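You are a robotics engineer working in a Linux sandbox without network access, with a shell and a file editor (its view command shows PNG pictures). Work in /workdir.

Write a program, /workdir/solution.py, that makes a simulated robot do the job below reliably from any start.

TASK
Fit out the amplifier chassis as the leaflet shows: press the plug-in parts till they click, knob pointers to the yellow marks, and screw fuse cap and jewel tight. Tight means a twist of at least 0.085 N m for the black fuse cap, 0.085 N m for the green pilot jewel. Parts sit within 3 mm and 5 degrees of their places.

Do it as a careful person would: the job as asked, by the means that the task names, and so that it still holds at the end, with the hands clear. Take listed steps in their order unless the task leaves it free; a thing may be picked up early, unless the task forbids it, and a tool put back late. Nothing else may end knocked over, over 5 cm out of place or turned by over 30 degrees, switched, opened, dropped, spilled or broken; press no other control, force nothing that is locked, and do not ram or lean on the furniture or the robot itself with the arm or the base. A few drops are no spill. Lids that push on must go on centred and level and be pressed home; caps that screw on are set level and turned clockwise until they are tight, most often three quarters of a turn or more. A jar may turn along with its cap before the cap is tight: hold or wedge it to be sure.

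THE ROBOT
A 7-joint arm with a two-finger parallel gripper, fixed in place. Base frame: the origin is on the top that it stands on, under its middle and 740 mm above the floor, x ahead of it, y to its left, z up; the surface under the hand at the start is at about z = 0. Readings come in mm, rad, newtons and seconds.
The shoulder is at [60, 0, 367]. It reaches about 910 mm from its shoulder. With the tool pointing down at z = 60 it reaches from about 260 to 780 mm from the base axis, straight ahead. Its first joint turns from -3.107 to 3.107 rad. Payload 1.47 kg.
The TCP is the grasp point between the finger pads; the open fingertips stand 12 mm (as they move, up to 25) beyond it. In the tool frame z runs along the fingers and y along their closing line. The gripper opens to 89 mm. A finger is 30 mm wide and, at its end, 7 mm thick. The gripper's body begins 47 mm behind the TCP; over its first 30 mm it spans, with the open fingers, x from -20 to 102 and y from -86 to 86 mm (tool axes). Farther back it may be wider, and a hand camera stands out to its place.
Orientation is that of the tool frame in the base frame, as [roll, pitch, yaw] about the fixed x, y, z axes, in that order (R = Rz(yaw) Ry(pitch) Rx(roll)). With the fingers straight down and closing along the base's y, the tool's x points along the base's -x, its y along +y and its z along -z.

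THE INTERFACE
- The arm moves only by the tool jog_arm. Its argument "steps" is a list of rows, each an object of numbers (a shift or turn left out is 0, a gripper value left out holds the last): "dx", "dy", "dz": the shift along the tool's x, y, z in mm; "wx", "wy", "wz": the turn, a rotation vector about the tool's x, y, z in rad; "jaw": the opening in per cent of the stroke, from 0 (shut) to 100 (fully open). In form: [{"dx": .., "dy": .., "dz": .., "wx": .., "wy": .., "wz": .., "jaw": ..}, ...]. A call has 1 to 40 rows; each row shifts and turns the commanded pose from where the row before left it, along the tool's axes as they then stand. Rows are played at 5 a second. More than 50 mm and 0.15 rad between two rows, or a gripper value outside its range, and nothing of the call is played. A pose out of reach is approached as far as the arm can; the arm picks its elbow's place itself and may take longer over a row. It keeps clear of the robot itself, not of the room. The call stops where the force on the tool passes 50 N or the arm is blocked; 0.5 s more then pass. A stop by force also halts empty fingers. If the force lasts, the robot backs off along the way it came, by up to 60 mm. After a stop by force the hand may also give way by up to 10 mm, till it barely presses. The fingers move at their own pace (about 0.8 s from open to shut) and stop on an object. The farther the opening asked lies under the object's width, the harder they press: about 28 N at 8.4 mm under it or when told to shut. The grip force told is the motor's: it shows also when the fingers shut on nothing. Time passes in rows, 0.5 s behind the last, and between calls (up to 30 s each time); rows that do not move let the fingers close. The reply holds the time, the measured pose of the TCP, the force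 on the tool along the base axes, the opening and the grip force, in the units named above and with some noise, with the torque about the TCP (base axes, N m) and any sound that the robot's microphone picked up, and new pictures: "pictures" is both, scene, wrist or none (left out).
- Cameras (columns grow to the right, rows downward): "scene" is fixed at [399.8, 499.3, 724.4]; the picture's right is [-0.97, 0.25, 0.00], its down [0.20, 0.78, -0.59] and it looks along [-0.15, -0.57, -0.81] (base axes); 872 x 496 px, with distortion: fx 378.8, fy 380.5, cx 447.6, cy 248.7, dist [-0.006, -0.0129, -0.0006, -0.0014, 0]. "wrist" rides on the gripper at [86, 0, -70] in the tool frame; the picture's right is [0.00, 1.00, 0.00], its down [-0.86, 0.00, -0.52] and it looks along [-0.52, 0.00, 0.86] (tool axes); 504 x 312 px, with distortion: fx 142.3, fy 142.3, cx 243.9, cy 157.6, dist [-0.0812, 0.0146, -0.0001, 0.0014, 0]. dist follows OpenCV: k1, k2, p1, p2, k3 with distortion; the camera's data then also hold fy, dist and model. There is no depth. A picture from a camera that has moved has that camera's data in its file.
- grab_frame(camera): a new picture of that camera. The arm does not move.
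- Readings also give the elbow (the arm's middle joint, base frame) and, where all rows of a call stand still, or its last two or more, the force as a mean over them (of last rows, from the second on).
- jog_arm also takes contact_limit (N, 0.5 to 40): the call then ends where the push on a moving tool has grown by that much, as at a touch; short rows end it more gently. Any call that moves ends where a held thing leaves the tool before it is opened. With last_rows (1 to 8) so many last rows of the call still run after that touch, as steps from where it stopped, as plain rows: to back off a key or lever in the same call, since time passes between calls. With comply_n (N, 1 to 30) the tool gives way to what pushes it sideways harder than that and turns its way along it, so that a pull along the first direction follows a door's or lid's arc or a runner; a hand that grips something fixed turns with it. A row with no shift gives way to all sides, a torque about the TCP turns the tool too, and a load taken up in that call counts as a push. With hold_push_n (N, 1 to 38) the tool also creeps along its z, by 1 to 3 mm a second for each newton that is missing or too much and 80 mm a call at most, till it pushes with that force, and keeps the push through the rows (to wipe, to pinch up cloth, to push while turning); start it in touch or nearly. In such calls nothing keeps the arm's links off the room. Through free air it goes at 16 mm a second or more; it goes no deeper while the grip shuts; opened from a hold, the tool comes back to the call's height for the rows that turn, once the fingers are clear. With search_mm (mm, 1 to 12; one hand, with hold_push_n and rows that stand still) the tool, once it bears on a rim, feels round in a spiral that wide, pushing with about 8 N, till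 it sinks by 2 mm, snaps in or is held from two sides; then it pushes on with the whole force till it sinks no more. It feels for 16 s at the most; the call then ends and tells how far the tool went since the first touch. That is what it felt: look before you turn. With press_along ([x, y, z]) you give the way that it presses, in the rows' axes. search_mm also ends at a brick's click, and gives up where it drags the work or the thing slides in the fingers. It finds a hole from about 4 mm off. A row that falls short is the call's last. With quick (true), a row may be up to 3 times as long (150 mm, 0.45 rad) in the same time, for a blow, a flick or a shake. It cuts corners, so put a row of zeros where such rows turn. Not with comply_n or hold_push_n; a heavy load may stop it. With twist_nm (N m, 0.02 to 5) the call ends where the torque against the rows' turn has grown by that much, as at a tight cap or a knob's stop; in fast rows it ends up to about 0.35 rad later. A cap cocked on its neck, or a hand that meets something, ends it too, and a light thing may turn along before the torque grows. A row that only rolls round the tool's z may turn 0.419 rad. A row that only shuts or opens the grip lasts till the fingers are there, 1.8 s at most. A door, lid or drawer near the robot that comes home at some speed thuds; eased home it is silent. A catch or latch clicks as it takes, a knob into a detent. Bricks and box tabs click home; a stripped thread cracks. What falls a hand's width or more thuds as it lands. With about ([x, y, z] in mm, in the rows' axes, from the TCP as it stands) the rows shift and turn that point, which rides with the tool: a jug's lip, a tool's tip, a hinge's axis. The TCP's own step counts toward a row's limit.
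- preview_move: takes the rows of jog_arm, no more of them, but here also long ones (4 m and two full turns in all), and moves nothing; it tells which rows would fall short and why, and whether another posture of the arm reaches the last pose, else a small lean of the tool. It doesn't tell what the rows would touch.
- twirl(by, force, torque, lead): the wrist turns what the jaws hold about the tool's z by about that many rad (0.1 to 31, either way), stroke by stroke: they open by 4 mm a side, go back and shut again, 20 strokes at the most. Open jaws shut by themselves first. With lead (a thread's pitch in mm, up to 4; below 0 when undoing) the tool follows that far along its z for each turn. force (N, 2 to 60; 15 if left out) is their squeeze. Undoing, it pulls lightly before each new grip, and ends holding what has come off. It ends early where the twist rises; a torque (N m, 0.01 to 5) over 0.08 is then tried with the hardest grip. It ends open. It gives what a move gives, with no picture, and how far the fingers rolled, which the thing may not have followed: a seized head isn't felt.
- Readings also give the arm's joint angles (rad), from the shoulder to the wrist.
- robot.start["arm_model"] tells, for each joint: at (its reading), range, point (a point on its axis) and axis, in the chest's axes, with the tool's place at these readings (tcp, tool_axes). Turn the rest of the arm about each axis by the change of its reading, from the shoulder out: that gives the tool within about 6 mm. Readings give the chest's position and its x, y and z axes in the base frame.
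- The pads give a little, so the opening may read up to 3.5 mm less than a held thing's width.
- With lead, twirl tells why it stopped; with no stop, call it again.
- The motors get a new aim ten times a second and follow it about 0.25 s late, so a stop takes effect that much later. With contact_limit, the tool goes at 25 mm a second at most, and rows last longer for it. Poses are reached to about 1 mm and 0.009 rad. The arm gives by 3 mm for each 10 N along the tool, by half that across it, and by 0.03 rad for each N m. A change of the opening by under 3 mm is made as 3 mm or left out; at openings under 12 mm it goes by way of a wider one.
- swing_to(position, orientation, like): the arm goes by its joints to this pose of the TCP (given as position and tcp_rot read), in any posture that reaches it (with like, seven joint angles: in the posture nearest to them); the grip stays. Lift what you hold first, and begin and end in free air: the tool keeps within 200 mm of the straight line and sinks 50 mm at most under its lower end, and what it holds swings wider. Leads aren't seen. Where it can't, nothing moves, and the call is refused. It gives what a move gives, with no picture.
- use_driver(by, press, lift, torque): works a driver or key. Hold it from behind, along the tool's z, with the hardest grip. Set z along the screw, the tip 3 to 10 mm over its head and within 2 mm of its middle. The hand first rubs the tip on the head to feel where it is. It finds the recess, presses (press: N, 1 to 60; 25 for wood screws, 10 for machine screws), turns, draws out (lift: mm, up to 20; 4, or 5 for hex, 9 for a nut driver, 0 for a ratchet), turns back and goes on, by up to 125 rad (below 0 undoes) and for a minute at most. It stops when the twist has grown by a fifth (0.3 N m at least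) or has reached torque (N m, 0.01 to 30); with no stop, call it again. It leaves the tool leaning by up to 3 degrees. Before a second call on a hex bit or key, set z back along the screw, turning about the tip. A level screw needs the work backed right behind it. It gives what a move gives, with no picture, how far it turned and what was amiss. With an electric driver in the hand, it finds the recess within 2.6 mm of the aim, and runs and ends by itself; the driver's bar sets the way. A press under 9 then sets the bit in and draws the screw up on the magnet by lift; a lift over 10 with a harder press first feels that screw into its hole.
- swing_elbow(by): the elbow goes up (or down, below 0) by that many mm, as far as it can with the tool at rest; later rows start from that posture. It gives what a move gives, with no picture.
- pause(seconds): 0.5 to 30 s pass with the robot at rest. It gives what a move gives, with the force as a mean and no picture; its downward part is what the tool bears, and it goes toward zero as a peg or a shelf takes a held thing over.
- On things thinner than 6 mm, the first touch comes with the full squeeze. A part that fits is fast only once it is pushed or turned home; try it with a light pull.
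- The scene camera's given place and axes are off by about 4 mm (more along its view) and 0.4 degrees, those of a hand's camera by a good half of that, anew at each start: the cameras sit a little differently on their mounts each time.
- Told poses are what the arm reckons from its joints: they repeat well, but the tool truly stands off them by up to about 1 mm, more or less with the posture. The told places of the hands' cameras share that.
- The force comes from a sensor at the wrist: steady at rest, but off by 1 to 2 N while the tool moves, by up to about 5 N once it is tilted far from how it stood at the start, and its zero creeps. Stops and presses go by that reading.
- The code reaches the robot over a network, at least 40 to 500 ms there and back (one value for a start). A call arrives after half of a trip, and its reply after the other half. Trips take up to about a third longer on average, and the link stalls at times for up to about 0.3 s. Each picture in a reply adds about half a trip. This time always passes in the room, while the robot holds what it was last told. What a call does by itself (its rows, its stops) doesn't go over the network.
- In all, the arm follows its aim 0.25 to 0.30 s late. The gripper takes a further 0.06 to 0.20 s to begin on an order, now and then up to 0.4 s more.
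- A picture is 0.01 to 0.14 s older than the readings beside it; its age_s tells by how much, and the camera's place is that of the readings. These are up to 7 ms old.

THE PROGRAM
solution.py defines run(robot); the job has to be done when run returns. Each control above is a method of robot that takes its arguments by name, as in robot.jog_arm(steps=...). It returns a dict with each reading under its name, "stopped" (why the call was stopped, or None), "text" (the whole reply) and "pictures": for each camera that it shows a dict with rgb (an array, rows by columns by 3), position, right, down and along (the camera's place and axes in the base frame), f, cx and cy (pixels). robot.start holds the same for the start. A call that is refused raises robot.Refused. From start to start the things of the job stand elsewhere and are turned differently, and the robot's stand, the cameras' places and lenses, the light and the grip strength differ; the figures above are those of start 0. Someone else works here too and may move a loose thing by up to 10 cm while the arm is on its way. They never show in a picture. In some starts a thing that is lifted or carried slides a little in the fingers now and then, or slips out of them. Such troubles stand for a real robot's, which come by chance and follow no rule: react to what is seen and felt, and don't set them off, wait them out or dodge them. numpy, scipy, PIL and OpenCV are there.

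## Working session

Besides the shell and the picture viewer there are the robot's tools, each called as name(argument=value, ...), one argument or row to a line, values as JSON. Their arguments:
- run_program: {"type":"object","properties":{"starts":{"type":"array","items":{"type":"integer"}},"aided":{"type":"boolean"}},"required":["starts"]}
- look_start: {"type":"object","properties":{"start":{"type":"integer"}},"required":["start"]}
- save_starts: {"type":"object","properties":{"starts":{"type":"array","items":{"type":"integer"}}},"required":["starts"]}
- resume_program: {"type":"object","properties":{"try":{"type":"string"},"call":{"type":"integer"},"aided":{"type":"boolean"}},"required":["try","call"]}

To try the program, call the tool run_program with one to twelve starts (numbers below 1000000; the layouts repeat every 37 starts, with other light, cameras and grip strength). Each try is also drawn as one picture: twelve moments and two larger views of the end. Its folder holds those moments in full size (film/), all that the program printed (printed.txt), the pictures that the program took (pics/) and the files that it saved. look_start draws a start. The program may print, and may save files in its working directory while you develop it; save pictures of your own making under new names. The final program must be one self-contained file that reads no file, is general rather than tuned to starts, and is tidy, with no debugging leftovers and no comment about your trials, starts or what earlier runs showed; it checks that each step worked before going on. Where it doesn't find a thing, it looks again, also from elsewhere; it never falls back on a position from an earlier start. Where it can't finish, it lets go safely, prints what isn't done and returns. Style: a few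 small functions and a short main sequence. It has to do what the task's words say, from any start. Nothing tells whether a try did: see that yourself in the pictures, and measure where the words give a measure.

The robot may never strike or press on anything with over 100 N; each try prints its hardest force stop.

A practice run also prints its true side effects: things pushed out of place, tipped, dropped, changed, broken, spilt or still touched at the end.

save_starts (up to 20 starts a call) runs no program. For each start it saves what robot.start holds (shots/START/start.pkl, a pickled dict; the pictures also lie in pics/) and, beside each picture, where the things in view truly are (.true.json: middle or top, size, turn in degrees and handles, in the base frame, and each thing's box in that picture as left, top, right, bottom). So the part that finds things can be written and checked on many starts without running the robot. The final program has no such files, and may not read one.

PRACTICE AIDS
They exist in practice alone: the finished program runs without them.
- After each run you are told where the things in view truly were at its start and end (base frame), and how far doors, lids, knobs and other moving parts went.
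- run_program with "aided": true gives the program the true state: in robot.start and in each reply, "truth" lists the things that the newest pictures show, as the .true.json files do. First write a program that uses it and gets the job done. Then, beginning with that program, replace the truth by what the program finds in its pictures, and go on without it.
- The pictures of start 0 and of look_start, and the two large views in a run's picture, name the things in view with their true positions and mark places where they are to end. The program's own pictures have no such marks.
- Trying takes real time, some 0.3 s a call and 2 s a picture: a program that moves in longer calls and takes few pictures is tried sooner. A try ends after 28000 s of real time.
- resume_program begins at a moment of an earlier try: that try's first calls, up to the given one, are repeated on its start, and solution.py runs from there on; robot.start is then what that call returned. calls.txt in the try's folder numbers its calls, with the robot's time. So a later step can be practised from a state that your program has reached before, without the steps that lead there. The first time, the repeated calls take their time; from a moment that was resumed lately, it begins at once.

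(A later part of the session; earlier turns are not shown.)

```bash
cd /workdir; cat src/a_geom.py src/b_arm.py
```

```text
import base64
import functools
import io
import itertools
import lzma
from types import SimpleNamespace

import cv2
import numpy as np
from numpy.lib.stride_tricks import sliding_window_view
from scipy.optimize import least_squares
from scipy.spatial.transform import Rotation
from scipy.special import softmax

# ---------------------------------------------------------------- geometry

UP, SKEW = np.array([0.0, 0.0, 1.0]), np.array([0.61, 0.53, 0.59])
CHANCE = np.random.default_rng(0)


def vec(*values):
    return np.array(values, float)


def norm(v):
    return np.sqrt(dot(v, v))


def dot(a, b):
    return np.einsum("...i,...i->...", a, b)


def unit(v):
    return v / np.maximum(norm(v), 1e-9)[..., None]


def wrap(angle):
    return (angle + np.pi) % (2 * np.pi) - np.pi


def heading(angle):
    """The level unit vector at this angle from the base's x."""
    return np.stack([np.cos(angle), np.sin(angle), np.zeros(np.shape(angle))], -1)


def turn(axis, angle):
    """Rotation matrices about x, y or z (axis 0, 1 or 2)."""
    j, k = (axis + 1) % 3, (axis + 2) % 3
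    R = np.zeros(np.shape(angle) + (3, 3))
    R[..., axis, axis] = 1
    R[..., j, j] = R[..., k, k] = np.cos(angle)
    R[..., k, j], R[..., j, k] = np.sin(angle), -np.sin(angle)
    return R


def frame(z, x):
    """Rotation matrices with this z axis and an x axis as near as can be to x."""
    z = unit(z)
    x = unit(x - z * dot(x, z)[..., None])
    return np.stack(np.broadcast_arrays(x, np.cross(z, x), z), -1)


def rotvec(R):
    return Rotation.from_matrix(R).as_rotvec()


def rotation(v):
    return Rotation.from_rotvec(v).as_matrix()


def angle_between(a, b):
    return np.arctan2(norm(np.cross(a, b)), dot(a, b))


def grid(*axes):
    """All combinations of the values, one column for each axis."""
    return np.stack(np.meshgrid(*axes, indexing="ij"), -1).reshape(-1, len(axes)).astype(float)


def climb(score, starts, spread, rounds=10, tries=24):
    """Moves each row of starts to where score is highest nearby. Gives the rows and their scores."""
    x, rng = starts, np.random.default_rng(0)
    for shrink in np.geomspace(1, 0.08, rounds):
        steps = shrink * spread * rng.normal(size=(len(x), tries // 2, x.shape[1]))
        trials = x[:, None] + np.concatenate([steps, -steps, 0 * steps[:, :1]], 1)
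        scores = score(trials)
        best = np.take_along_axis(trials, np.argsort(-scores)[:, :4, None], 1)
        x = vec(0.5, 0.25, 0.15, 0.1) @ best
    return x, score(x[:, None])[:, 0]


class Place:
    """A level frame on the table."""

    def __init__(self, x, y, yaw):
        self.pose, self.R = vec(x, y, yaw), turn(2, yaw)

    def at(self, *local):
        return self.put(vec(*local))

    def put(self, points):
        return vec(*self.pose[:2], 0) + points @ self.R.T

    def take(self, points):
        return (points - vec(*self.pose[:2], 0)) @ self.R

    def box(self, centre, half):
        return Box(self.at(*centre), half, self.R)


class Box:
    def __init__(self, centre, half, R=np.eye(3)):
        self.centre, self.half, self.R = np.asarray(centre, float), np.asarray(half, float), R

    def distance(self, points):
        d = np.abs((points - self.centre) @ self.R) - self.half
        return norm(np.maximum(d, 0)) + np.minimum(d.max(-1), 0)

    def hull(self):
        return self.centre + (grid(*[np.linspace(-1, 1, 9)] * 3) * self.half) @ self.R.T


class Cylinder:
    def __init__(self, foot, axis, length, radius):
        self.centre, self.axis = foot + axis * length / 2, axis
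        self.half = vec(radius, length / 2)

    def distance(self, points):
        offset = points - self.centre
        along = offset @ self.axis
        a = np.sqrt(np.maximum(dot(offset, offset) - along ** 2, 0)) - self.half[0]
        b = np.abs(along) - self.half[1]
        return np.hypot(np.maximum(a, 0), np.maximum(b, 0)) + np.minimum(np.maximum(a, b), 0)

    def hull(self):
        rim = self.half[0] * heading(np.arange(16) * np.pi / 8) @ frame(self.axis, SKEW).T
        return self.centre + np.concatenate([rim - self.half[1] * self.axis, rim + self.half[1] * self.axis])


def clearance(balls, solids, far=40.0):
    """Least gap between sets of balls (..., n, [x, y, z, radius]) and the solids."""
    points, radii = balls[..., :3].reshape(-1, *balls.shape[-2:-1], 3), balls[..., 3].reshape(-1, balls.shape[-2])
    gap = np.full(radii.shape[0], float(far))
    low, high, reach = points.min(0, initial=1e4), points.max(0, initial=-1e4), radii.max(0, initial=0) + far
    for solid in solids:
        near = norm(np.clip(solid.centre, low, high) - solid.centre) < norm(solid.half) + reach
        if near.any():
            gap = np.minimum(gap, (solid.distance(points[:, near]) - radii[:, near]).min(-1))
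    return gap.reshape(balls.shape[:-2])


def carried(balls, p, R):
    """Balls given in a frame, placed at the poses (p, R) of that frame."""
    points = p[..., None, :] + balls[:, :3] @ np.swapaxes(R, -1, -2)
    return np.concatenate([points, np.broadcast_to(balls[:, 3:], points.shape[:-1] + (1,))], -1)


# ---------------------------------------------------------------- the robot's shape and motion

SHOULDER = vec(60, 0, 367)
UPPER_ARM, FOREARM, WRIST = vec(52.5, 0, 293), vec(-77.5, 0, 342.5), vec(-76, 0, 247)
STAND = [Box((5, 40, 85), (135, 170, 15)), Cylinder(vec(0, 0, 0), UP, 70, 110),
         Cylinder(vec(60, 0, 100), UP, 12, 64), Cylinder(vec(60, 0, 100), UP, 190, 48)]
TABLE = Box((0, 0, -50), (2000, 2000, 50))
POSTS = [Cylinder(vec(-100, 170, 100), UP, 900, 35), Cylinder(vec(60, 0, 100), UP, 190, 62)]
JOINT_GIVE, TOOL_GIVE = 1e-6 * vec(0.7, 1.2, 1.5, 1.1, 1.0, 0.9, 1.2), 0.26  # rad for each N mm, mm for each N
FULL_OPENING = 88.9
NOTHING = np.zeros((0, 4))
PAD_WIDTH, PAD_LENGTH = 30.0, 37.0


def fingertip(opening):
    """How far the fingertips stand beyond the TCP."""
    return np.sqrt(55.0 ** 2 - (opening / 2 - 9) ** 2) - 30


@functools.cache
def hand_balls(opening):
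    """The gripper and its camera as balls in the tool frame."""
    y, z = opening / 2, fingertip(opening)
    finger = [grid(np.linspace(-11.5, 11.5, 5), [y + 3.5], z - 3.5 - vec(0, 6, 13, 21, 29, 37), [3.5]),
              grid([-4, 4], [y + 9.5], [z - 12], [4.5]), grid([-3, 3], [y + 12], [z - 21], [6]),
              grid([0], [y + 13], [z - 31], [9]), grid([-8, 8], [y + 11], [z - 47], [8]),
              grid([0], [y + 19], [z - 44], [9]), grid([0], [y + 26], [z - 59], [9]),
              grid([0], [0.75 * y + 46], [-40 - 0.72 * y], [11])]
    body = [grid([-7, 6, 19], np.linspace(-41, 41, 5), [-61], [13]), grid([3, 13], [-31, 0, 31], [-84], [23]),
            grid([-7, 13], [-31, 0, 31], [-106], [23]), grid([0], [-12, 12], [-135, -160], [40]),
            grid([-46], [-12, 12], [-97, -113], [16]), grid([93], [0], [-85], [20]),
            grid([66], [0], [-104], [12]), grid([0], [0], [-200, -240], [48])]
    finger = np.concatenate(finger)
    return np.concatenate([finger, finger * (1, -1, 1, 1)] + body)


def hand_clearance(opening, p, R, solids, far=40.0):
    """The gap between the hand and the solids at each of many poses."""
    return np.concatenate([clearance(carried(hand_balls(opening), p[i:i + 400], R[i:i + 400]), solids, far)
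                           for i in range(0, len(p) + 1, 400)])


def forward(q):
    """The tool's pose, and the arm's links as balls, at joint angles q."""
    R3 = turn(2, q[..., 0]) @ turn(1, q[..., 1]) @ turn(2, q[..., 2])
    R4 = R3 @ turn(1, q[..., 3])
    R6 = R4 @ turn(2, q[..., 4]) @ turn(1, q[..., 5])
    elbow = SHOULDER + R3 @ UPPER_ARM
    wrist = elbow + R4 @ FOREARM
    links = [carried(grid([0], [0], [-100], [62]), elbow, R3), carried(grid([0], [-45, 45], [0], [58]), elbow, R3),
             carried(grid([0], [0], [-260, -180, -100], [52]), wrist, R4),
             carried(grid([0], [-40, 40], [0], [50]), wrist, R6)]
    return wrist + R6 @ WRIST, R6 @ turn(2, q[..., 6] + np.pi), np.concatenate(links, -2)


def postures(p, R, limits, q7=np.linspace(-2.95, 2.95, 60)):
    """All joint angles that give this tool pose, over a range of angles of the last joint."""
    R6 = R @ turn(2, -q7 - np.pi)
    span = p - R6 @ WRIST - SHOULDER
    d, l1, l2 = norm(span), norm(UPPER_ARM), norm(FOREARM)
    sx, sz = dot(span, R6[..., 0]), dot(span, R6[..., 2])
    with np.errstate(invalid="ignore"):
        q4 = np.arccos((d * d - l1 * l1 - l2 * l2) / (2 * l1 * l2))
        q4 += np.arctan2(UPPER_ARM[0], UPPER_ARM[2]) - np.arctan2(FOREARM[0], FOREARM[2])
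        span4 = FOREARM + turn(1, -q4) @ UPPER_ARM
        spread = np.arccos(span4[:, 2] / np.hypot(sx, sz))
    found = []
    for side in (1, -1):
        q6 = wrap(-np.arctan2(sx, sz) - side * spread)
        R5 = R6 @ turn(1, -q6)
        q5 = wrap(np.arctan2(0, span4[:, 0]) - np.arctan2(dot(span, R5[..., 1]), dot(span, R5[..., 0])))
        R3 = R5 @ turn(2, -q5) @ turn(1, -q4)
        q1, q3 = np.arctan2(R3[:, 1, 2], R3[:, 0, 2]), np.arctan2(R3[:, 2, 1], -R3[:, 2, 0])
        q2 = np.arccos(np.clip(R3[:, 2, 2], -1, 1))
        found += [np.stack([q1, q2, q3, q4, q5, q6, q7], 1),
                  np.stack([wrap(q1 + np.pi), -q2, wrap(q3 + np.pi), q4, q5, q6, q7], 1)]
    q = np.concatenate(found)
    return q[((q > limits[0] + 0.06) & (q < limits[1] - 0.06)).all(1)]


def jacobian(q):
    """How the tool's place (in units of 300 mm) and turn follow from the joints."""
    p, R, _ = forward(np.concatenate([q[..., None, :], q[..., None, :] + 1e-4 * np.eye(7)], -2))
    W = R[..., 1:, :, :] @ np.swapaxes(R[..., :1, :, :], -1, -2)
    spin = np.stack([W[..., 2, 1], W[..., 0, 2], W[..., 1, 0]], -1)
    return np.swapaxes(np.concatenate([(p[..., 1:, :] - p[..., :1, :]) / 300, spin], -1), -1, -2) / 1e-4


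def row(shift, spin):
    return dict(zip(("dx", "dy", "dz", "wx", "wy", "wz"), map(float, [*shift, *spin])))


class Trouble(Exception):
    """A step did not go as planned."""


class Arm:
    def __init__(self, robot):
        self.robot = robot
        self.limits = np.array(robot.start["arm_model"]["range"]).T
        self.load, self.bias, self.barred = NOTHING, np.zeros(6), []
        self.clicked = self.bumped = False
        self.note(robot.start)

    def note(self, reply):
        self.reply, self.q = reply, vec(*reply["joint angles"])
        self.p, self.R = vec(*reply["position"]), Rotation.from_euler("xyz", reply["tcp_rot"]).as_matrix()
        self.opening, self.wrench = reply["opening"], np.r_[reply["contact_force"], reply["ft_torque"]]
        self.force, self.torque = np.split(self.wrench - self.bias, 2)
        self.clicked |= "snap" in reply.get("heard", "")
        self.bumped |= "passed its limit" in (reply["stopped"] or "")
        if "out of reach" in reply.get("text", ""):
            self.barred.append((self.p, self.R))
        return reply

    def jog(self, rows, **options):
        return self.note(self.robot.jog_arm(steps=rows, **options))

    def line(self, p, R=None, step=30.0, rest=0, **options):
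        """Moves the tool straight to a pose, by step mm a row, and rests there for some rows."""
        R = self.R if R is None else R
        spin = rotvec(self.R.T @ R)
        n = int(np.clip(np.ceil(max(norm(p - self.p) / step, norm(spin) / 0.12)), 1, 40 - rest))
        rows = [row((p - self.p) / n @ self.R @ rotation(spin * i / n), spin / n) for i in range(n)]
        return self.jog(rows + [{}] * rest, **options)

    def go(self, p, R=None, step=30.0, tolerance=2, **options):
        """Moves the tool straight to a pose in free air and checks that it got there."""
        for _ in range(2):
            if self.line(p, R, step, rest=1, **options)["stopped"]:
                raise Trouble(f"the arm {self.reply['stopped']}")
            if norm(self.p - p) < tolerance:
                return
        raise Trouble("the arm fell short")

    def bear(self, force, p, R):
        """Pushes straight down with about this force while the tool stays over the pose (p, R).
        The joints give under a load, and not only upward, so their aim is set against that."""
        J = jacobian(self.q) * vec(300, 300, 300, 1, 1, 1)[:, None]
        excess = self.force * (UP if force and self.opening < 2.5 else 1) - force * UP
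        aim = ((J * JOINT_GIVE) @ J[:3].T + TOOL_GIVE * np.eye(6, 3)) @ excess
        aim += 0.7 * np.r_[(p - self.p) * (1, 1, 0), rotvec(R @ self.R.T)]
        return self.jog([row(aim[:3] @ self.R, aim[3:] @ self.R), {}, {}])

    def pushing(self, force):
        """The options of a call that keeps a downward push."""
        return dict(hold_push_n=force, press_along=(-UP @ self.R).tolist())

    def roll(self, angle, centre, step, rest=0, **options):
        """Turns the tool about the upright through centre, by step rad a row, and rests for some rows."""
        count, pivot = int(np.ceil(abs(angle) / step)), (centre - self.p) * (1, 1, 0) @ self.R
        return self.jog([row(0 * UP, UP @ self.R * angle / count)] * count + [{}] * rest, about=pivot.tolist(), **options)

    def ease(self):
        """Takes a push off."""
        for _ in range(3):
            if norm(self.force) > 3:
                self.bear(0, self.p, self.R)

    def tare(self):
        """Takes the force and torque that show now, with nothing touched, for zero."""
        self.bias, self.force, self.torque = self.wrench, np.zeros(3), np.zeros(3)

    def twist(self, centre):
        """The torque on the tool about the upright through centre."""
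        return self.torque[2] + np.cross(self.p - centre, self.force)[2] / 1000

    def jaws(self, opening):
        return self.jog([{"jaw": float(np.clip(100 * opening / FULL_OPENING, 0, 100))}])

    def body_clearance(self, q, solids, opening):
        """Gaps of the hand with its load, and of the links, to the solids and to the robot itself."""
        p, R, links = forward(q)
        hand = carried(np.concatenate([hand_balls(opening)[::2], hand_balls(opening)[-40:], self.load]), p, R)
        bulge = SHOULDER + (turn(2, q[..., :1]) @ vec(0, 30, -95))
        to_shoulder = (np.minimum(norm(hand[..., :3] - SHOULDER) - 103, norm(hand[..., :3] - bulge) - 124)
                       - hand[..., 3]).min(-1)
        to_forearm = (norm(hand[..., -40:, None, :3] - links[..., None, :5, :3])
                      - hand[..., -40:, None, 3] - links[..., None, :5, 3]).min((-1, -2))
        own = np.minimum(np.minimum(to_shoulder, to_forearm), clearance(hand, STAND + POSTS))
        return clearance(hand, solids + [TABLE]), np.minimum(clearance(links, solids + STAND + POSTS[:1] + [TABLE]), own + 15)

    def posture_for(self, poses, solids, opening):
        """Joint angles at the first pose from which the arm can run through the others, and their cost."""
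        path = [postures(*poses[0], self.limits)]
        if not len(path[0]) or any(norm(p - at) < 40 and norm(R - axes).max() < 0.3
                                   for p, R in poses for at, axes in self.barred):
            return None, np.inf
        cost = 0.12 * np.abs(path[0] - self.q).sum(1)
        for p, R in poses[1:]:
            nearby = postures(p, R, self.limits)
            if not len(nearby):
                return None, np.inf
            jump = norm(path[-1][:, None] - nearby)
            path.append(nearby[jump.argmin(1)])
            cost += jump.min(1) ** 2 + 10 * (jump.min(1) > 1.0)
        path = np.array(path)
        margin = np.minimum(path - self.limits[0], self.limits[1] - path).min((0, 2))
        weakest = np.linalg.svd(jacobian(path), compute_uv=False)[..., -1].min(0)
        gap = self.body_clearance(path, solids, opening)[1].min(0)
        elbow = forward(path)[2][..., 1:3, 2].mean((0, 2))
        cost += 4 * np.maximum(0.4 - margin, 0) + 20 * np.maximum(0.15 - weakest, 0) + (660 - elbow) / 200
        cost += (40 - gap) / 30 + 10 * (gap < 15)
        return (path[0, cost.argmin()], cost.min()) if cost.min() < 10 else (None, np.inf)

    def passable(self, a, b, ends, solids):
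        """Whether straight moves of the joints from a to b touch nothing and keep the hand downward and near its line.
        Next to the ends of the way the room may be as tight as it is there."""
        t = np.linspace(0, 1, 6 + int(5 * norm(b - a).max(initial=0)))[:, None]
        q = a[:, None] + t * (b - a)[:, None]
        p, R, _ = forward(q)
        upturn = R[..., 2, 2].max(1) - R[:, [0, -1], 2, 2].max(1)
        stray = norm(p - p[:, :1] - t * (p[:, -1:] - p[:, :1])).max(1)
        sink = p[:, [0, -1], 2].min(1) - p[..., 2].min(1)
        free = (stray < 170) & (sink < 40) & (upturn < 0.25) & (R[..., 2, 2].max(1) < -0.1)
        if free.any():
            hand, links = self.body_clearance(q[free], solids, self.opening)
            hand_room, link_room = (gap.min() - 1 for gap in self.body_clearance(ends, solids, self.opening))
            away = 40 * norm(q[free, :, None] - ends).min(-1)
            free[free] = ((hand > np.minimum(25, np.clip(hand_room, 0, 9) + away)) & (links > min(link_room, 25))).all(1)
        return free

    def route(self, goal, solids):
        """Joint waypoints to the goal along which nothing is touched; none if there is no such way.
        Trees of free moves grow from both ends until they meet."""
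        ends = np.array([self.q, goal])
        trees, fresh = [[[self.q]], [[goal]]], [[self.q]]
        for count, spread in enumerate(np.geomspace(0.15, 1.6, 40)):
            tree = trees[1 - count % 2]
            tips, new = (np.reshape([way[-1] for way in ways], (-1, 7)) for ways in (tree, fresh))
            nearest = norm(new[:, None] - tips).argmin(1)
            joined = [fresh[i] + tree[nearest[i]][::-1] for i in np.flatnonzero(self.passable(new, tips[nearest], ends, solids))]
            if joined:
                way = np.array(min(joined, key=lambda way: norm(np.diff(way, axis=0)).sum()))
                return self.shortened(way[::-1] if count % 2 else way, solids)
            aims = self.q + CHANCE.random((60, 1)) * (goal - self.q) + spread * CHANCE.normal(size=(60, 7))
            aims = np.clip(aims, *(self.limits + [[0.1], [-0.1]]))
            nearest = norm(aims[:, None] - tips).argmin(1)
            steps = aims - tips[nearest]
            aims = tips[nearest] + unit(steps) * np.minimum(norm(steps), CHANCE.uniform(0.3, 1.5, 60))[:, None]
            fresh = [tree[nearest[i]] + [aims[i]] for i in np.flatnonzero(self.passable(tips[nearest], aims, ends, solids))]
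            tree += fresh
        return []

    def shortened(self, way, solids):
        """The waypoints after the first that a way can't do without."""
        kept = [0]
        while (i := kept[-1]) < len(way) - 1:
            free = self.passable(way[i] + 0 * way[i + 1:], way[i + 1:], way[[0, -1]], solids)
            kept.append(i + 1 + np.flatnonzero(free).max(initial=0))
        return list(way[kept[1:]])

    def leg(self, q, splits=3):
        """Goes straight by the joints to a posture, in pieces if it is refused as a whole. Tells whether it did."""
        p, R, _ = forward(q)
        try:
            self.note(self.robot.swing_to(position=p.tolist(), like=q.tolist(),
                                          orientation=Rotation.from_matrix(R).as_euler("xyz").tolist()))
        except self.robot.Refused:
            return splits > 0 and self.leg((self.q + q) / 2, splits - 1) and self.leg(q, splits - 1)
        if self.reply["stopped"]:
            raise Trouble(f"the arm {self.reply['stopped']}")
        return True

    def retreat(self):
        """Lifts the hand out of close quarters, to where it is easily turned."""
        outward = (self.p - SHOULDER) * (1, 1, 0)
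        self.line(self.p + 60 * UP, step=15, contact_limit=10)
        self.line(vec(*self.p[:2], 340) + unit(outward) * (np.clip(norm(outward), 330, 600) - norm(outward)))

    def swing(self, goal, solids):
        """Goes to a posture, round the solids. Tells whether it did."""
        for _ in range(3):
            way = self.route(goal, solids)
            if way and all(map(self.leg, way)):
                return True
            if self.p[2] < 320:
                self.retreat()
            elif not way:
                break
        return False
```

```bash
cd /workdir; cat src/j_job.py
```

```text
# ---------------------------------------------------------------- the work

TIGHT, ATTEMPTS = 0.085, 10
SILENT = CAPACITOR, CARTRIDGE


class Seat:
    """Where a part belongs, and how far its fitting has come."""

    def __init__(self, kind, socket, home, entered, push):
        self.kind, self.socket, self.home, self.entered, self.push = kind, socket, home, entered, push
        self.part, self.clicked = None, False


class Job:
    def __init__(self, robot):
        self.arm = Arm(robot)
        self.scene = Scene(self.arm)
        self.seats = [Seat(kind, socket, *heights) for kind, sockets, *heights in LEAFLET for socket in sockets]
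        self.failures, self.taken, self.way_out, self.sight = 0, None, None, None

    def whim(self):
        """A chance amount that makes the plans differ after failures."""
        return CHANCE.uniform(0, 0.7 * self.failures)

    def survey(self):
        self.arm.bumped = False
        self.scene.survey([seat.kind for seat in self.seats if not seat.part])

    def foot(self, seat):
        return self.scene.bench.chassis.at(*seat.socket, seat.home)

    # ---- taking and putting down

    def come_over(self, hold, p, R, q=None, **options):
        """Brings the hand right above a pose."""
        solids = self.scene.solids()
        q = hold.reach(self.arm, p, R, solids)[0] if q is None else q
        if q is None or not self.arm.swing(q, solids + [AIRSPACE]):
            raise Trouble("there is no free way for the arm")
        self.way_out = hold, p, R
        self.arm.go(hold.descent(p)[1], R, **options)
        self.arm.tare()

    def come_away(self):
        """Lifts the hand straight up, and back to where it came from."""
        arm, (hold, p, _) = self.arm, self.way_out
        top, above, _ = hold.descent(p)
        arm.ease()
        if arm.p[2] < above[2] - 3:
            arm.go(vec(*arm.p[:2], above[2]), step=6, tolerance=20)
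        arm.go(top, tolerance=np.inf)
        self.way_out = None
        if arm.p[2] < top[2] - 30:
            arm.retreat()

    def touch_down(self, p, R):
        """Lowers the hand gently until it touches. Gives how far over p that was."""
        self.arm.line(p - 4 * UP, R, step=1.5, contact_limit=2.5)
        return self.arm.p[2] - p[2]

    def take(self, part, hold, p, R):
        arm = self.arm
        arm.jaws(hold.opening)
        self.come_over(hold, p, R)
        self.sight = self.scene.snap()
        if not self.scene.shows(self.sight, part):
            self.come_away()
            self.scene.examine(part)
            raise Trouble(f"the {part.kind.name} has moved")
        arm.line(p + 18 * UP, R, step=5, rest=1, contact_limit=5)
        if not arm.reply["stopped"]:
            arm.line(p, R, step=2, contact_limit=5)
        if arm.p[2] > p[2] + 2.5:
            raise Trouble(f"the fingers met something at the {part.kind.name}")
        arm.jaws(0)
        if not max(hold.width - 9, 2.5) < arm.opening < hold.width + 4:
            raise Trouble(f"the fingers didn't get the {part.kind.name}")
        hold = Hold(**vars(hold) | {"p": hold.p + hold.R @ ((arm.p - p) @ R * (1, 0, 1))})
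        self.scene.loose.remove(part)
        self.taken, arm.load = (part, hold, arm.p, R), hold.load()
        self.come_away()

    def release(self):
        self.arm.jaws(self.way_out[0].opening)

    def let_go(self):
        self.arm.ease()
        self.taken, self.arm.load = None, NOTHING
        self.release()

    def put(self, part, hold, p, R, anyhow=False):
        """Puts the held part down, where it will rest as given."""
        self.come_over(hold, p, R, contact_limit=8)
        if self.scene.bench.level(part.middle) > part.at(0)[2] + 4 and part.axis[2] > 0.99:
            self.enter(p, R, 4)
        elif self.touch_down(p, R) > 14 and not anyhow:
            self.scene.stale = True
            raise Trouble("something is in the way on the table")
        self.let_go()
        self.scene.loose.append(part)
        self.come_away()

    def move(self, part):
        """Puts a part down in the open, upright if that is safe. Tells whether there was a way."""
        solids = self.scene.solids(part)
        spots = self.scene.bench.free_spots(part.middle, solids)
        spots = sorted(spots, key=lambda spot: self.whim())
        plan = plan_move(self.arm, part, True, spots, solids, self.whim)
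        if plan[0] > 4:
            detour = plan_move(self.arm, part, False, spots, solids, self.whim)
            plan = detour if detour[0] + 1 < plan[0] else plan
        if plan[0] == np.inf:
            return None
        _, hold, take, put, goal = plan
        self.take(part, hold, *take)
        self.put(goal, hold, *put)
        return goal

    def fetch(self, seat):
        """Takes a part for the seat from above, standing one up first if need be. One that is found in the socket
        is left there, unless it has failed there. What lies on the chassis goes first."""
        scene = self.scene
        if not any(part.kind is seat.kind for part in scene.loose):
            self.survey()
        choice = [part for part in scene.loose if part.kind is seat.kind]
        if not choice:
            raise Trouble(f"no {seat.kind.name} is to be seen")
        part = max(choice, key=lambda part: min(part.sureness, 0.3) * 4 + part.axis[2] + 2 * self.whim()
                   + 20 * (scene.bench.level(part.middle) > 30 and part.sureness > SURE))
        for _ in range(5):
            part = scene.examine(part)
            if norm(part.at(0) - self.foot(seat)) < 6 and self.failures % 3 != 2:
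                scene.loose.remove(part)
                return self.seated(seat, False)
            if part.axis[2] > 0.97 and (plan := plan_fit(self.arm, part, self.foot(seat), scene.solids(part), self.whim)):
                return self.take(part, plan[0], *plan[1])
            part = self.move(part) or self.make_room(part)
        raise Trouble(f"the {seat.kind.name} won't stand up")

    def make_room(self, part):
        """Moves the nearest neighbour of a part that can't be taken."""
        gaps = [(clearance(other.balls(), part.solids(), 99), other) for other in self.scene.loose if other is not part]
        for gap, other in sorted(gaps, key=lambda pair: pair[0]):
            if gap < 70 and self.move(self.scene.examine(other)):
                return min(self.scene.loose, key=lambda known: norm(known.middle - part.middle) + 99 * (known.kind is not part.kind))
        raise Trouble(f"the hand can't get at the {part.kind.name}")

    # ---- at the sockets

    def come_to_socket(self, seat, hold, p, R, q=None):
        """Brings the hand above a pose at a socket. Gives by how much a picture from there shifts the socket."""
        self.come_over(hold, p, R, q)
        chassis, marks = fit_chassis([self.scene.snap()], self.scene.bench.chassis)
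        shift = chassis.at(*seat.socket, seat.home) - self.foot(seat)
        shift *= marks > max(4, 1.5 * norm(shift))
        self.arm.go(hold.descent(p + shift)[1], R)
        return shift

    def held_sideways(self):
        """Whether something keeps the held part from moving to either side."""
        arm = self.arm
        arm.ease()
        start, ends = arm.p, []
        for side in (1, -1):
            arm.line(start + 4 * side * arm.R[:, 1], step=0.6, contact_limit=3.5)
            ends.append(arm.p)
        arm.line((ends[0] + ends[1]) / 2)
        return norm(ends[0] - ends[1]) < 4.5

    def enter(self, p, R, play):
        """Lowers the held part toward p, feeling for the hole if it stops over that by more than play. Tells whether
        it went in. A part that has slid in the fingers stops higher, but its hole holds it."""
        arm, arm.clicked = self.arm, False
        for tries, offset in enumerate([0 * UP, *2.2 * heading(CHANCE.uniform(0, 7) + vec(0, 2, 1, 3) * np.pi / 2)]):
            if tries:
                if arm.line(vec(*arm.p[:2], max(arm.p[2] + 6, p[2] + 22)), R, step=2, contact_limit=6)["stopped"]:
                    return True
                arm.go(vec(*(p + offset)[:2], arm.p[2]))
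            if self.touch_down(p + offset, R) > play:
                arm.jog([{}] * 8, search_mm=3, **arm.pushing(11))
            if arm.clicked or arm.p[2] < p[2] + play and norm((arm.p - p)[:2]) < 5 or self.held_sideways():
                return True
        return False

    def bear_down(self, most, p, R):
        """Pushes harder and harder over a pose, until there is a click."""
        arm = self.arm
        for _ in range(12):
            if arm.clicked or arm.force[2] > most - 2:
                break
            arm.bear(min(arm.force[2] + 7, most), p, R)

    def turns_for(self, seat):
        """The turns about its axis in which the held part may be set in. A knob is kept off its mark,
        where it might click before it is turned true."""
        part, hold, _, R = self.taken
        if seat.kind is not KNOB:
            return turn(2, ROLLS)
        at_mark = rotvec(R @ hold.R.T)[2] + self.scene.pointer(self.sight, part.at(KNOB.length))
        return turn(2, ROLLS[np.abs(wrap(ROLLS - at_mark)) > 0.55])

    def insert(self, seat):
        """Sets the held part into its socket, pushes it as far as the fingers can, and lets go."""
        arm, hold, axes = self.arm, self.taken[1], self.turns_for(seat)
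        ways = placements(arm, hold, self.foot(seat), axes, self.scene.solids())
        if not ways:
            raise Trouble("the hand can't get at the socket")
        p, R = hold.on(self.foot(seat), axes[min(ways[:4], key=lambda i: self.whim())])
        if not self.enter(p + self.come_to_socket(seat, hold, p, R), R, seat.entered - seat.home):
            raise Trouble(f"the {seat.kind.name} doesn't enter its socket")
        self.bear_down(seat.push, arm.p, R)
        self.let_go()
        self.seated(seat, arm.clicked)
        self.come_away()

    def seated(self, seat, clicked):
        seat.part, seat.clicked = Part(seat.kind, self.foot(seat) + UP * seat.kind.length / 2), clicked
        self.scene.fitted.append(seat.part)

    def unseat(self, seat, why, lost=True):
        """Gives a part up as loose again."""
        self.scene.stale |= lost
        self.scene.fitted.remove(seat.part)
        self.scene.loose.append(seat.part)
        seat.part = None
        raise Trouble(f"the {seat.kind.name} {why}")

    def fail(self, seat, why):
        """Reports a fault of a part in its socket. Now and then it is given up, to be set in anew."""
        if self.failures % 3 == 1:
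            self.unseat(seat, why, lost=False)
        raise Trouble(f"the {seat.kind.name} {why}")

    def feel_top(self, seat):
        """Sets the shut fingertips on a part in its socket. Gives the tool's pose for when it is home."""
        hold, q, p, R, _ = plan_stroke(self.arm, seat.kind, self.foot(seat), 0, self.scene.solids(seat.part), self.whim)
        height = (seat.kind.corners @ vec(1, np.tan(angle_between(R[:, 2], -UP)))).max()
        p = self.foot(seat) + UP * height - fingertip(0) * R[:, 2]
        self.arm.jaws(0)
        self.come_over(hold, p, R, q)
        if not -2.5 < self.touch_down(p, R) < seat.entered - seat.home + 1:
            self.unseat(seat, "is not in its socket")
        return p, R

    def press(self, seat):
        """Presses a part home, no harder than it takes to click."""
        arm, (p, R) = self.arm, self.feel_top(seat)
        arm.clicked, was_down = False, arm.p[2] < p[2] + 0.8
        self.bear_down(15 if seat.kind in SILENT else 46, p, R)
        seat.clicked = arm.clicked or arm.p[2] < p[2] + 1.5 and (was_down or seat.kind in SILENT)
        self.come_away()
        if not seat.clicked:
            self.fail(seat, "doesn't go home")

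    def come_to_turn(self, seat, angle):
        """Brings the open fingers down round a part in its socket. Gives the stroke by which they can turn it:
        the tool's pose at the beginning, the centre, and as much of the angle as there is room for."""
        hold, q, p, R, angle = plan_stroke(self.arm, seat.kind, self.foot(seat), angle, self.scene.solids(seat.part), self.whim)
        self.arm.jaws(hold.opening)
        shift = self.come_to_socket(seat, hold, p, R, q)
        self.arm.line(p + shift, R, step=4, contact_limit=5)
        if norm(self.arm.p - p - shift) > 3:
            raise Trouble(f"the fingers met something at the {seat.kind.name}")
        return SimpleNamespace(p=p + shift, R=R, centre=self.foot(seat) + shift, angle=angle)

    def grip(self, seat, stroke, turned=0.0):
        """Turns the open fingers so far into a stroke and takes hold of the part in its socket."""
        arm, spin = self.arm, turn(2, turned)
        if abs(back := rotvec(spin @ stroke.R @ arm.R.T)[2]) > 0.1:
            arm.roll(back, stroke.centre, 0.14)
        arm.go(stroke.centre + spin @ (stroke.p - stroke.centre), spin @ stroke.R)
        arm.tare()
        arm.jaws(0)
        if abs(arm.opening - self.way_out[0].width) > 4:
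            self.unseat(seat, "is not in its socket")

    def tighten(self, stroke):
        """Turns the held cap on by small steps. Tells whether it came to resist with more than the twist asked for."""
        twists = [0, 0]
        for step in range(int(min(abs(stroke.angle), 0.8) / 0.02)):
            self.arm.roll(-0.02, stroke.centre, 0.02, rest=2)
            twists.append(self.arm.twist(stroke.centre))
            if np.mean(twists[-3:]) > TIGHT + 0.04:
                return True
            if step > 8 and np.mean(twists[-8:]) < 0.025:
                break
        return False

    def screw(self, seat):
        """Screws a cap on, stroke by stroke, until it is tight, and checks that it is down."""
        arm, stroke, tight = self.arm, self.come_to_turn(seat, -2.0), False
        for _ in range(int(11 * np.pi / abs(stroke.angle))):
            self.grip(seat, stroke)
            if arm.roll(stroke.angle, stroke.centre, 0.08, twist_nm=0.07, **arm.pushing(4))["stopped"]:
                self.release()
                self.grip(seat, stroke)
                tight = self.tighten(stroke)
            self.release()
            if tight:
                break
        self.come_away()
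        p, _ = self.feel_top(seat)
        down = arm.p[2] < p[2] + 3
        self.come_away()
        if not (tight and down):
            self.fail(seat, "jams" if tight else "doesn't take the thread")

    def read_knob(self, stroke):
        """The angle that a knob between the open fingers is short of its mark, as seen from two heights."""
        top = stroke.centre + UP * (KNOB.length + 1.5)
        angle = self.scene.pointer(self.scene.snap(), top)
        if abs(angle) > 0.15:
            return angle
        self.arm.go(self.arm.p + 15 * UP)
        return angle + wrap(self.scene.pointer(self.scene.snap(), top) - angle) / 2

    def align(self, seat):
        """Turns a knob until its pointer is at the mark."""
        arm, stroke = self.arm, self.come_to_turn(seat, 2.0)
        for _ in range(6 + int(4 / stroke.angle)):
            angle = self.read_knob(stroke)
            if abs(angle) < np.radians(1.5):
                return self.come_away()
            angle, turned = np.clip(angle, -stroke.angle, stroke.angle), rotvec(arm.R @ stroke.R.T)[2]
            self.grip(seat, stroke, np.clip(turned, max(-angle, 0), stroke.angle - max(angle, 0)))
            arm.roll(angle, stroke.centre, 0.12, rest=2, twist_nm=0.12)
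            self.release()
        self.fail(seat, "doesn't follow the fingers")

    # ---- the steps

    def recover(self):
        """After trouble: gets the hand clear and empty, putting a held part back where it was."""
        arm = self.arm
        arm.ease()
        if self.taken and arm.jog([{}] * 3)["opening"] < 2.5:
            self.taken, arm.load, self.scene.stale = None, NOTHING, True
        if self.way_out:
            if not self.taken and arm.opening > 2.5:
                self.let_go()
            self.come_away()
        if self.taken:
            self.put(*self.taken, anyhow=True)

    def fit(self, seat):
        """One step of the leaflet, tried again after trouble. Tells whether it is done."""
        for self.failures in range(ATTEMPTS):
            try:
                self.recover()
                if self.scene.stale or self.arm.bumped or self.failures % 4 == 3:
                    self.survey()
                if not seat.part:
                    self.fetch(seat)
                if self.taken:
                    self.insert(seat)
                if seat.kind is KNOB and not seat.clicked:
                    self.align(seat)
                if not seat.clicked:
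                    (self.screw if seat.kind in (FUSE_CAP, JEWEL) else self.press)(seat)
                return True
            except Trouble as trouble:
                print(f"Trouble with the {seat.kind.name}: {trouble}.")
        return False


def run(robot):
    job = Job(robot)
    left = list(itertools.dropwhile(job.fit, job.seats))
    try:
        job.recover()
    except Trouble as trouble:
        print(f"The hand could not be cleared: {trouble}.")
    print("Not done: " + ", ".join(seat.kind.name for seat in left) if left else "The chassis is fitted out.")
```

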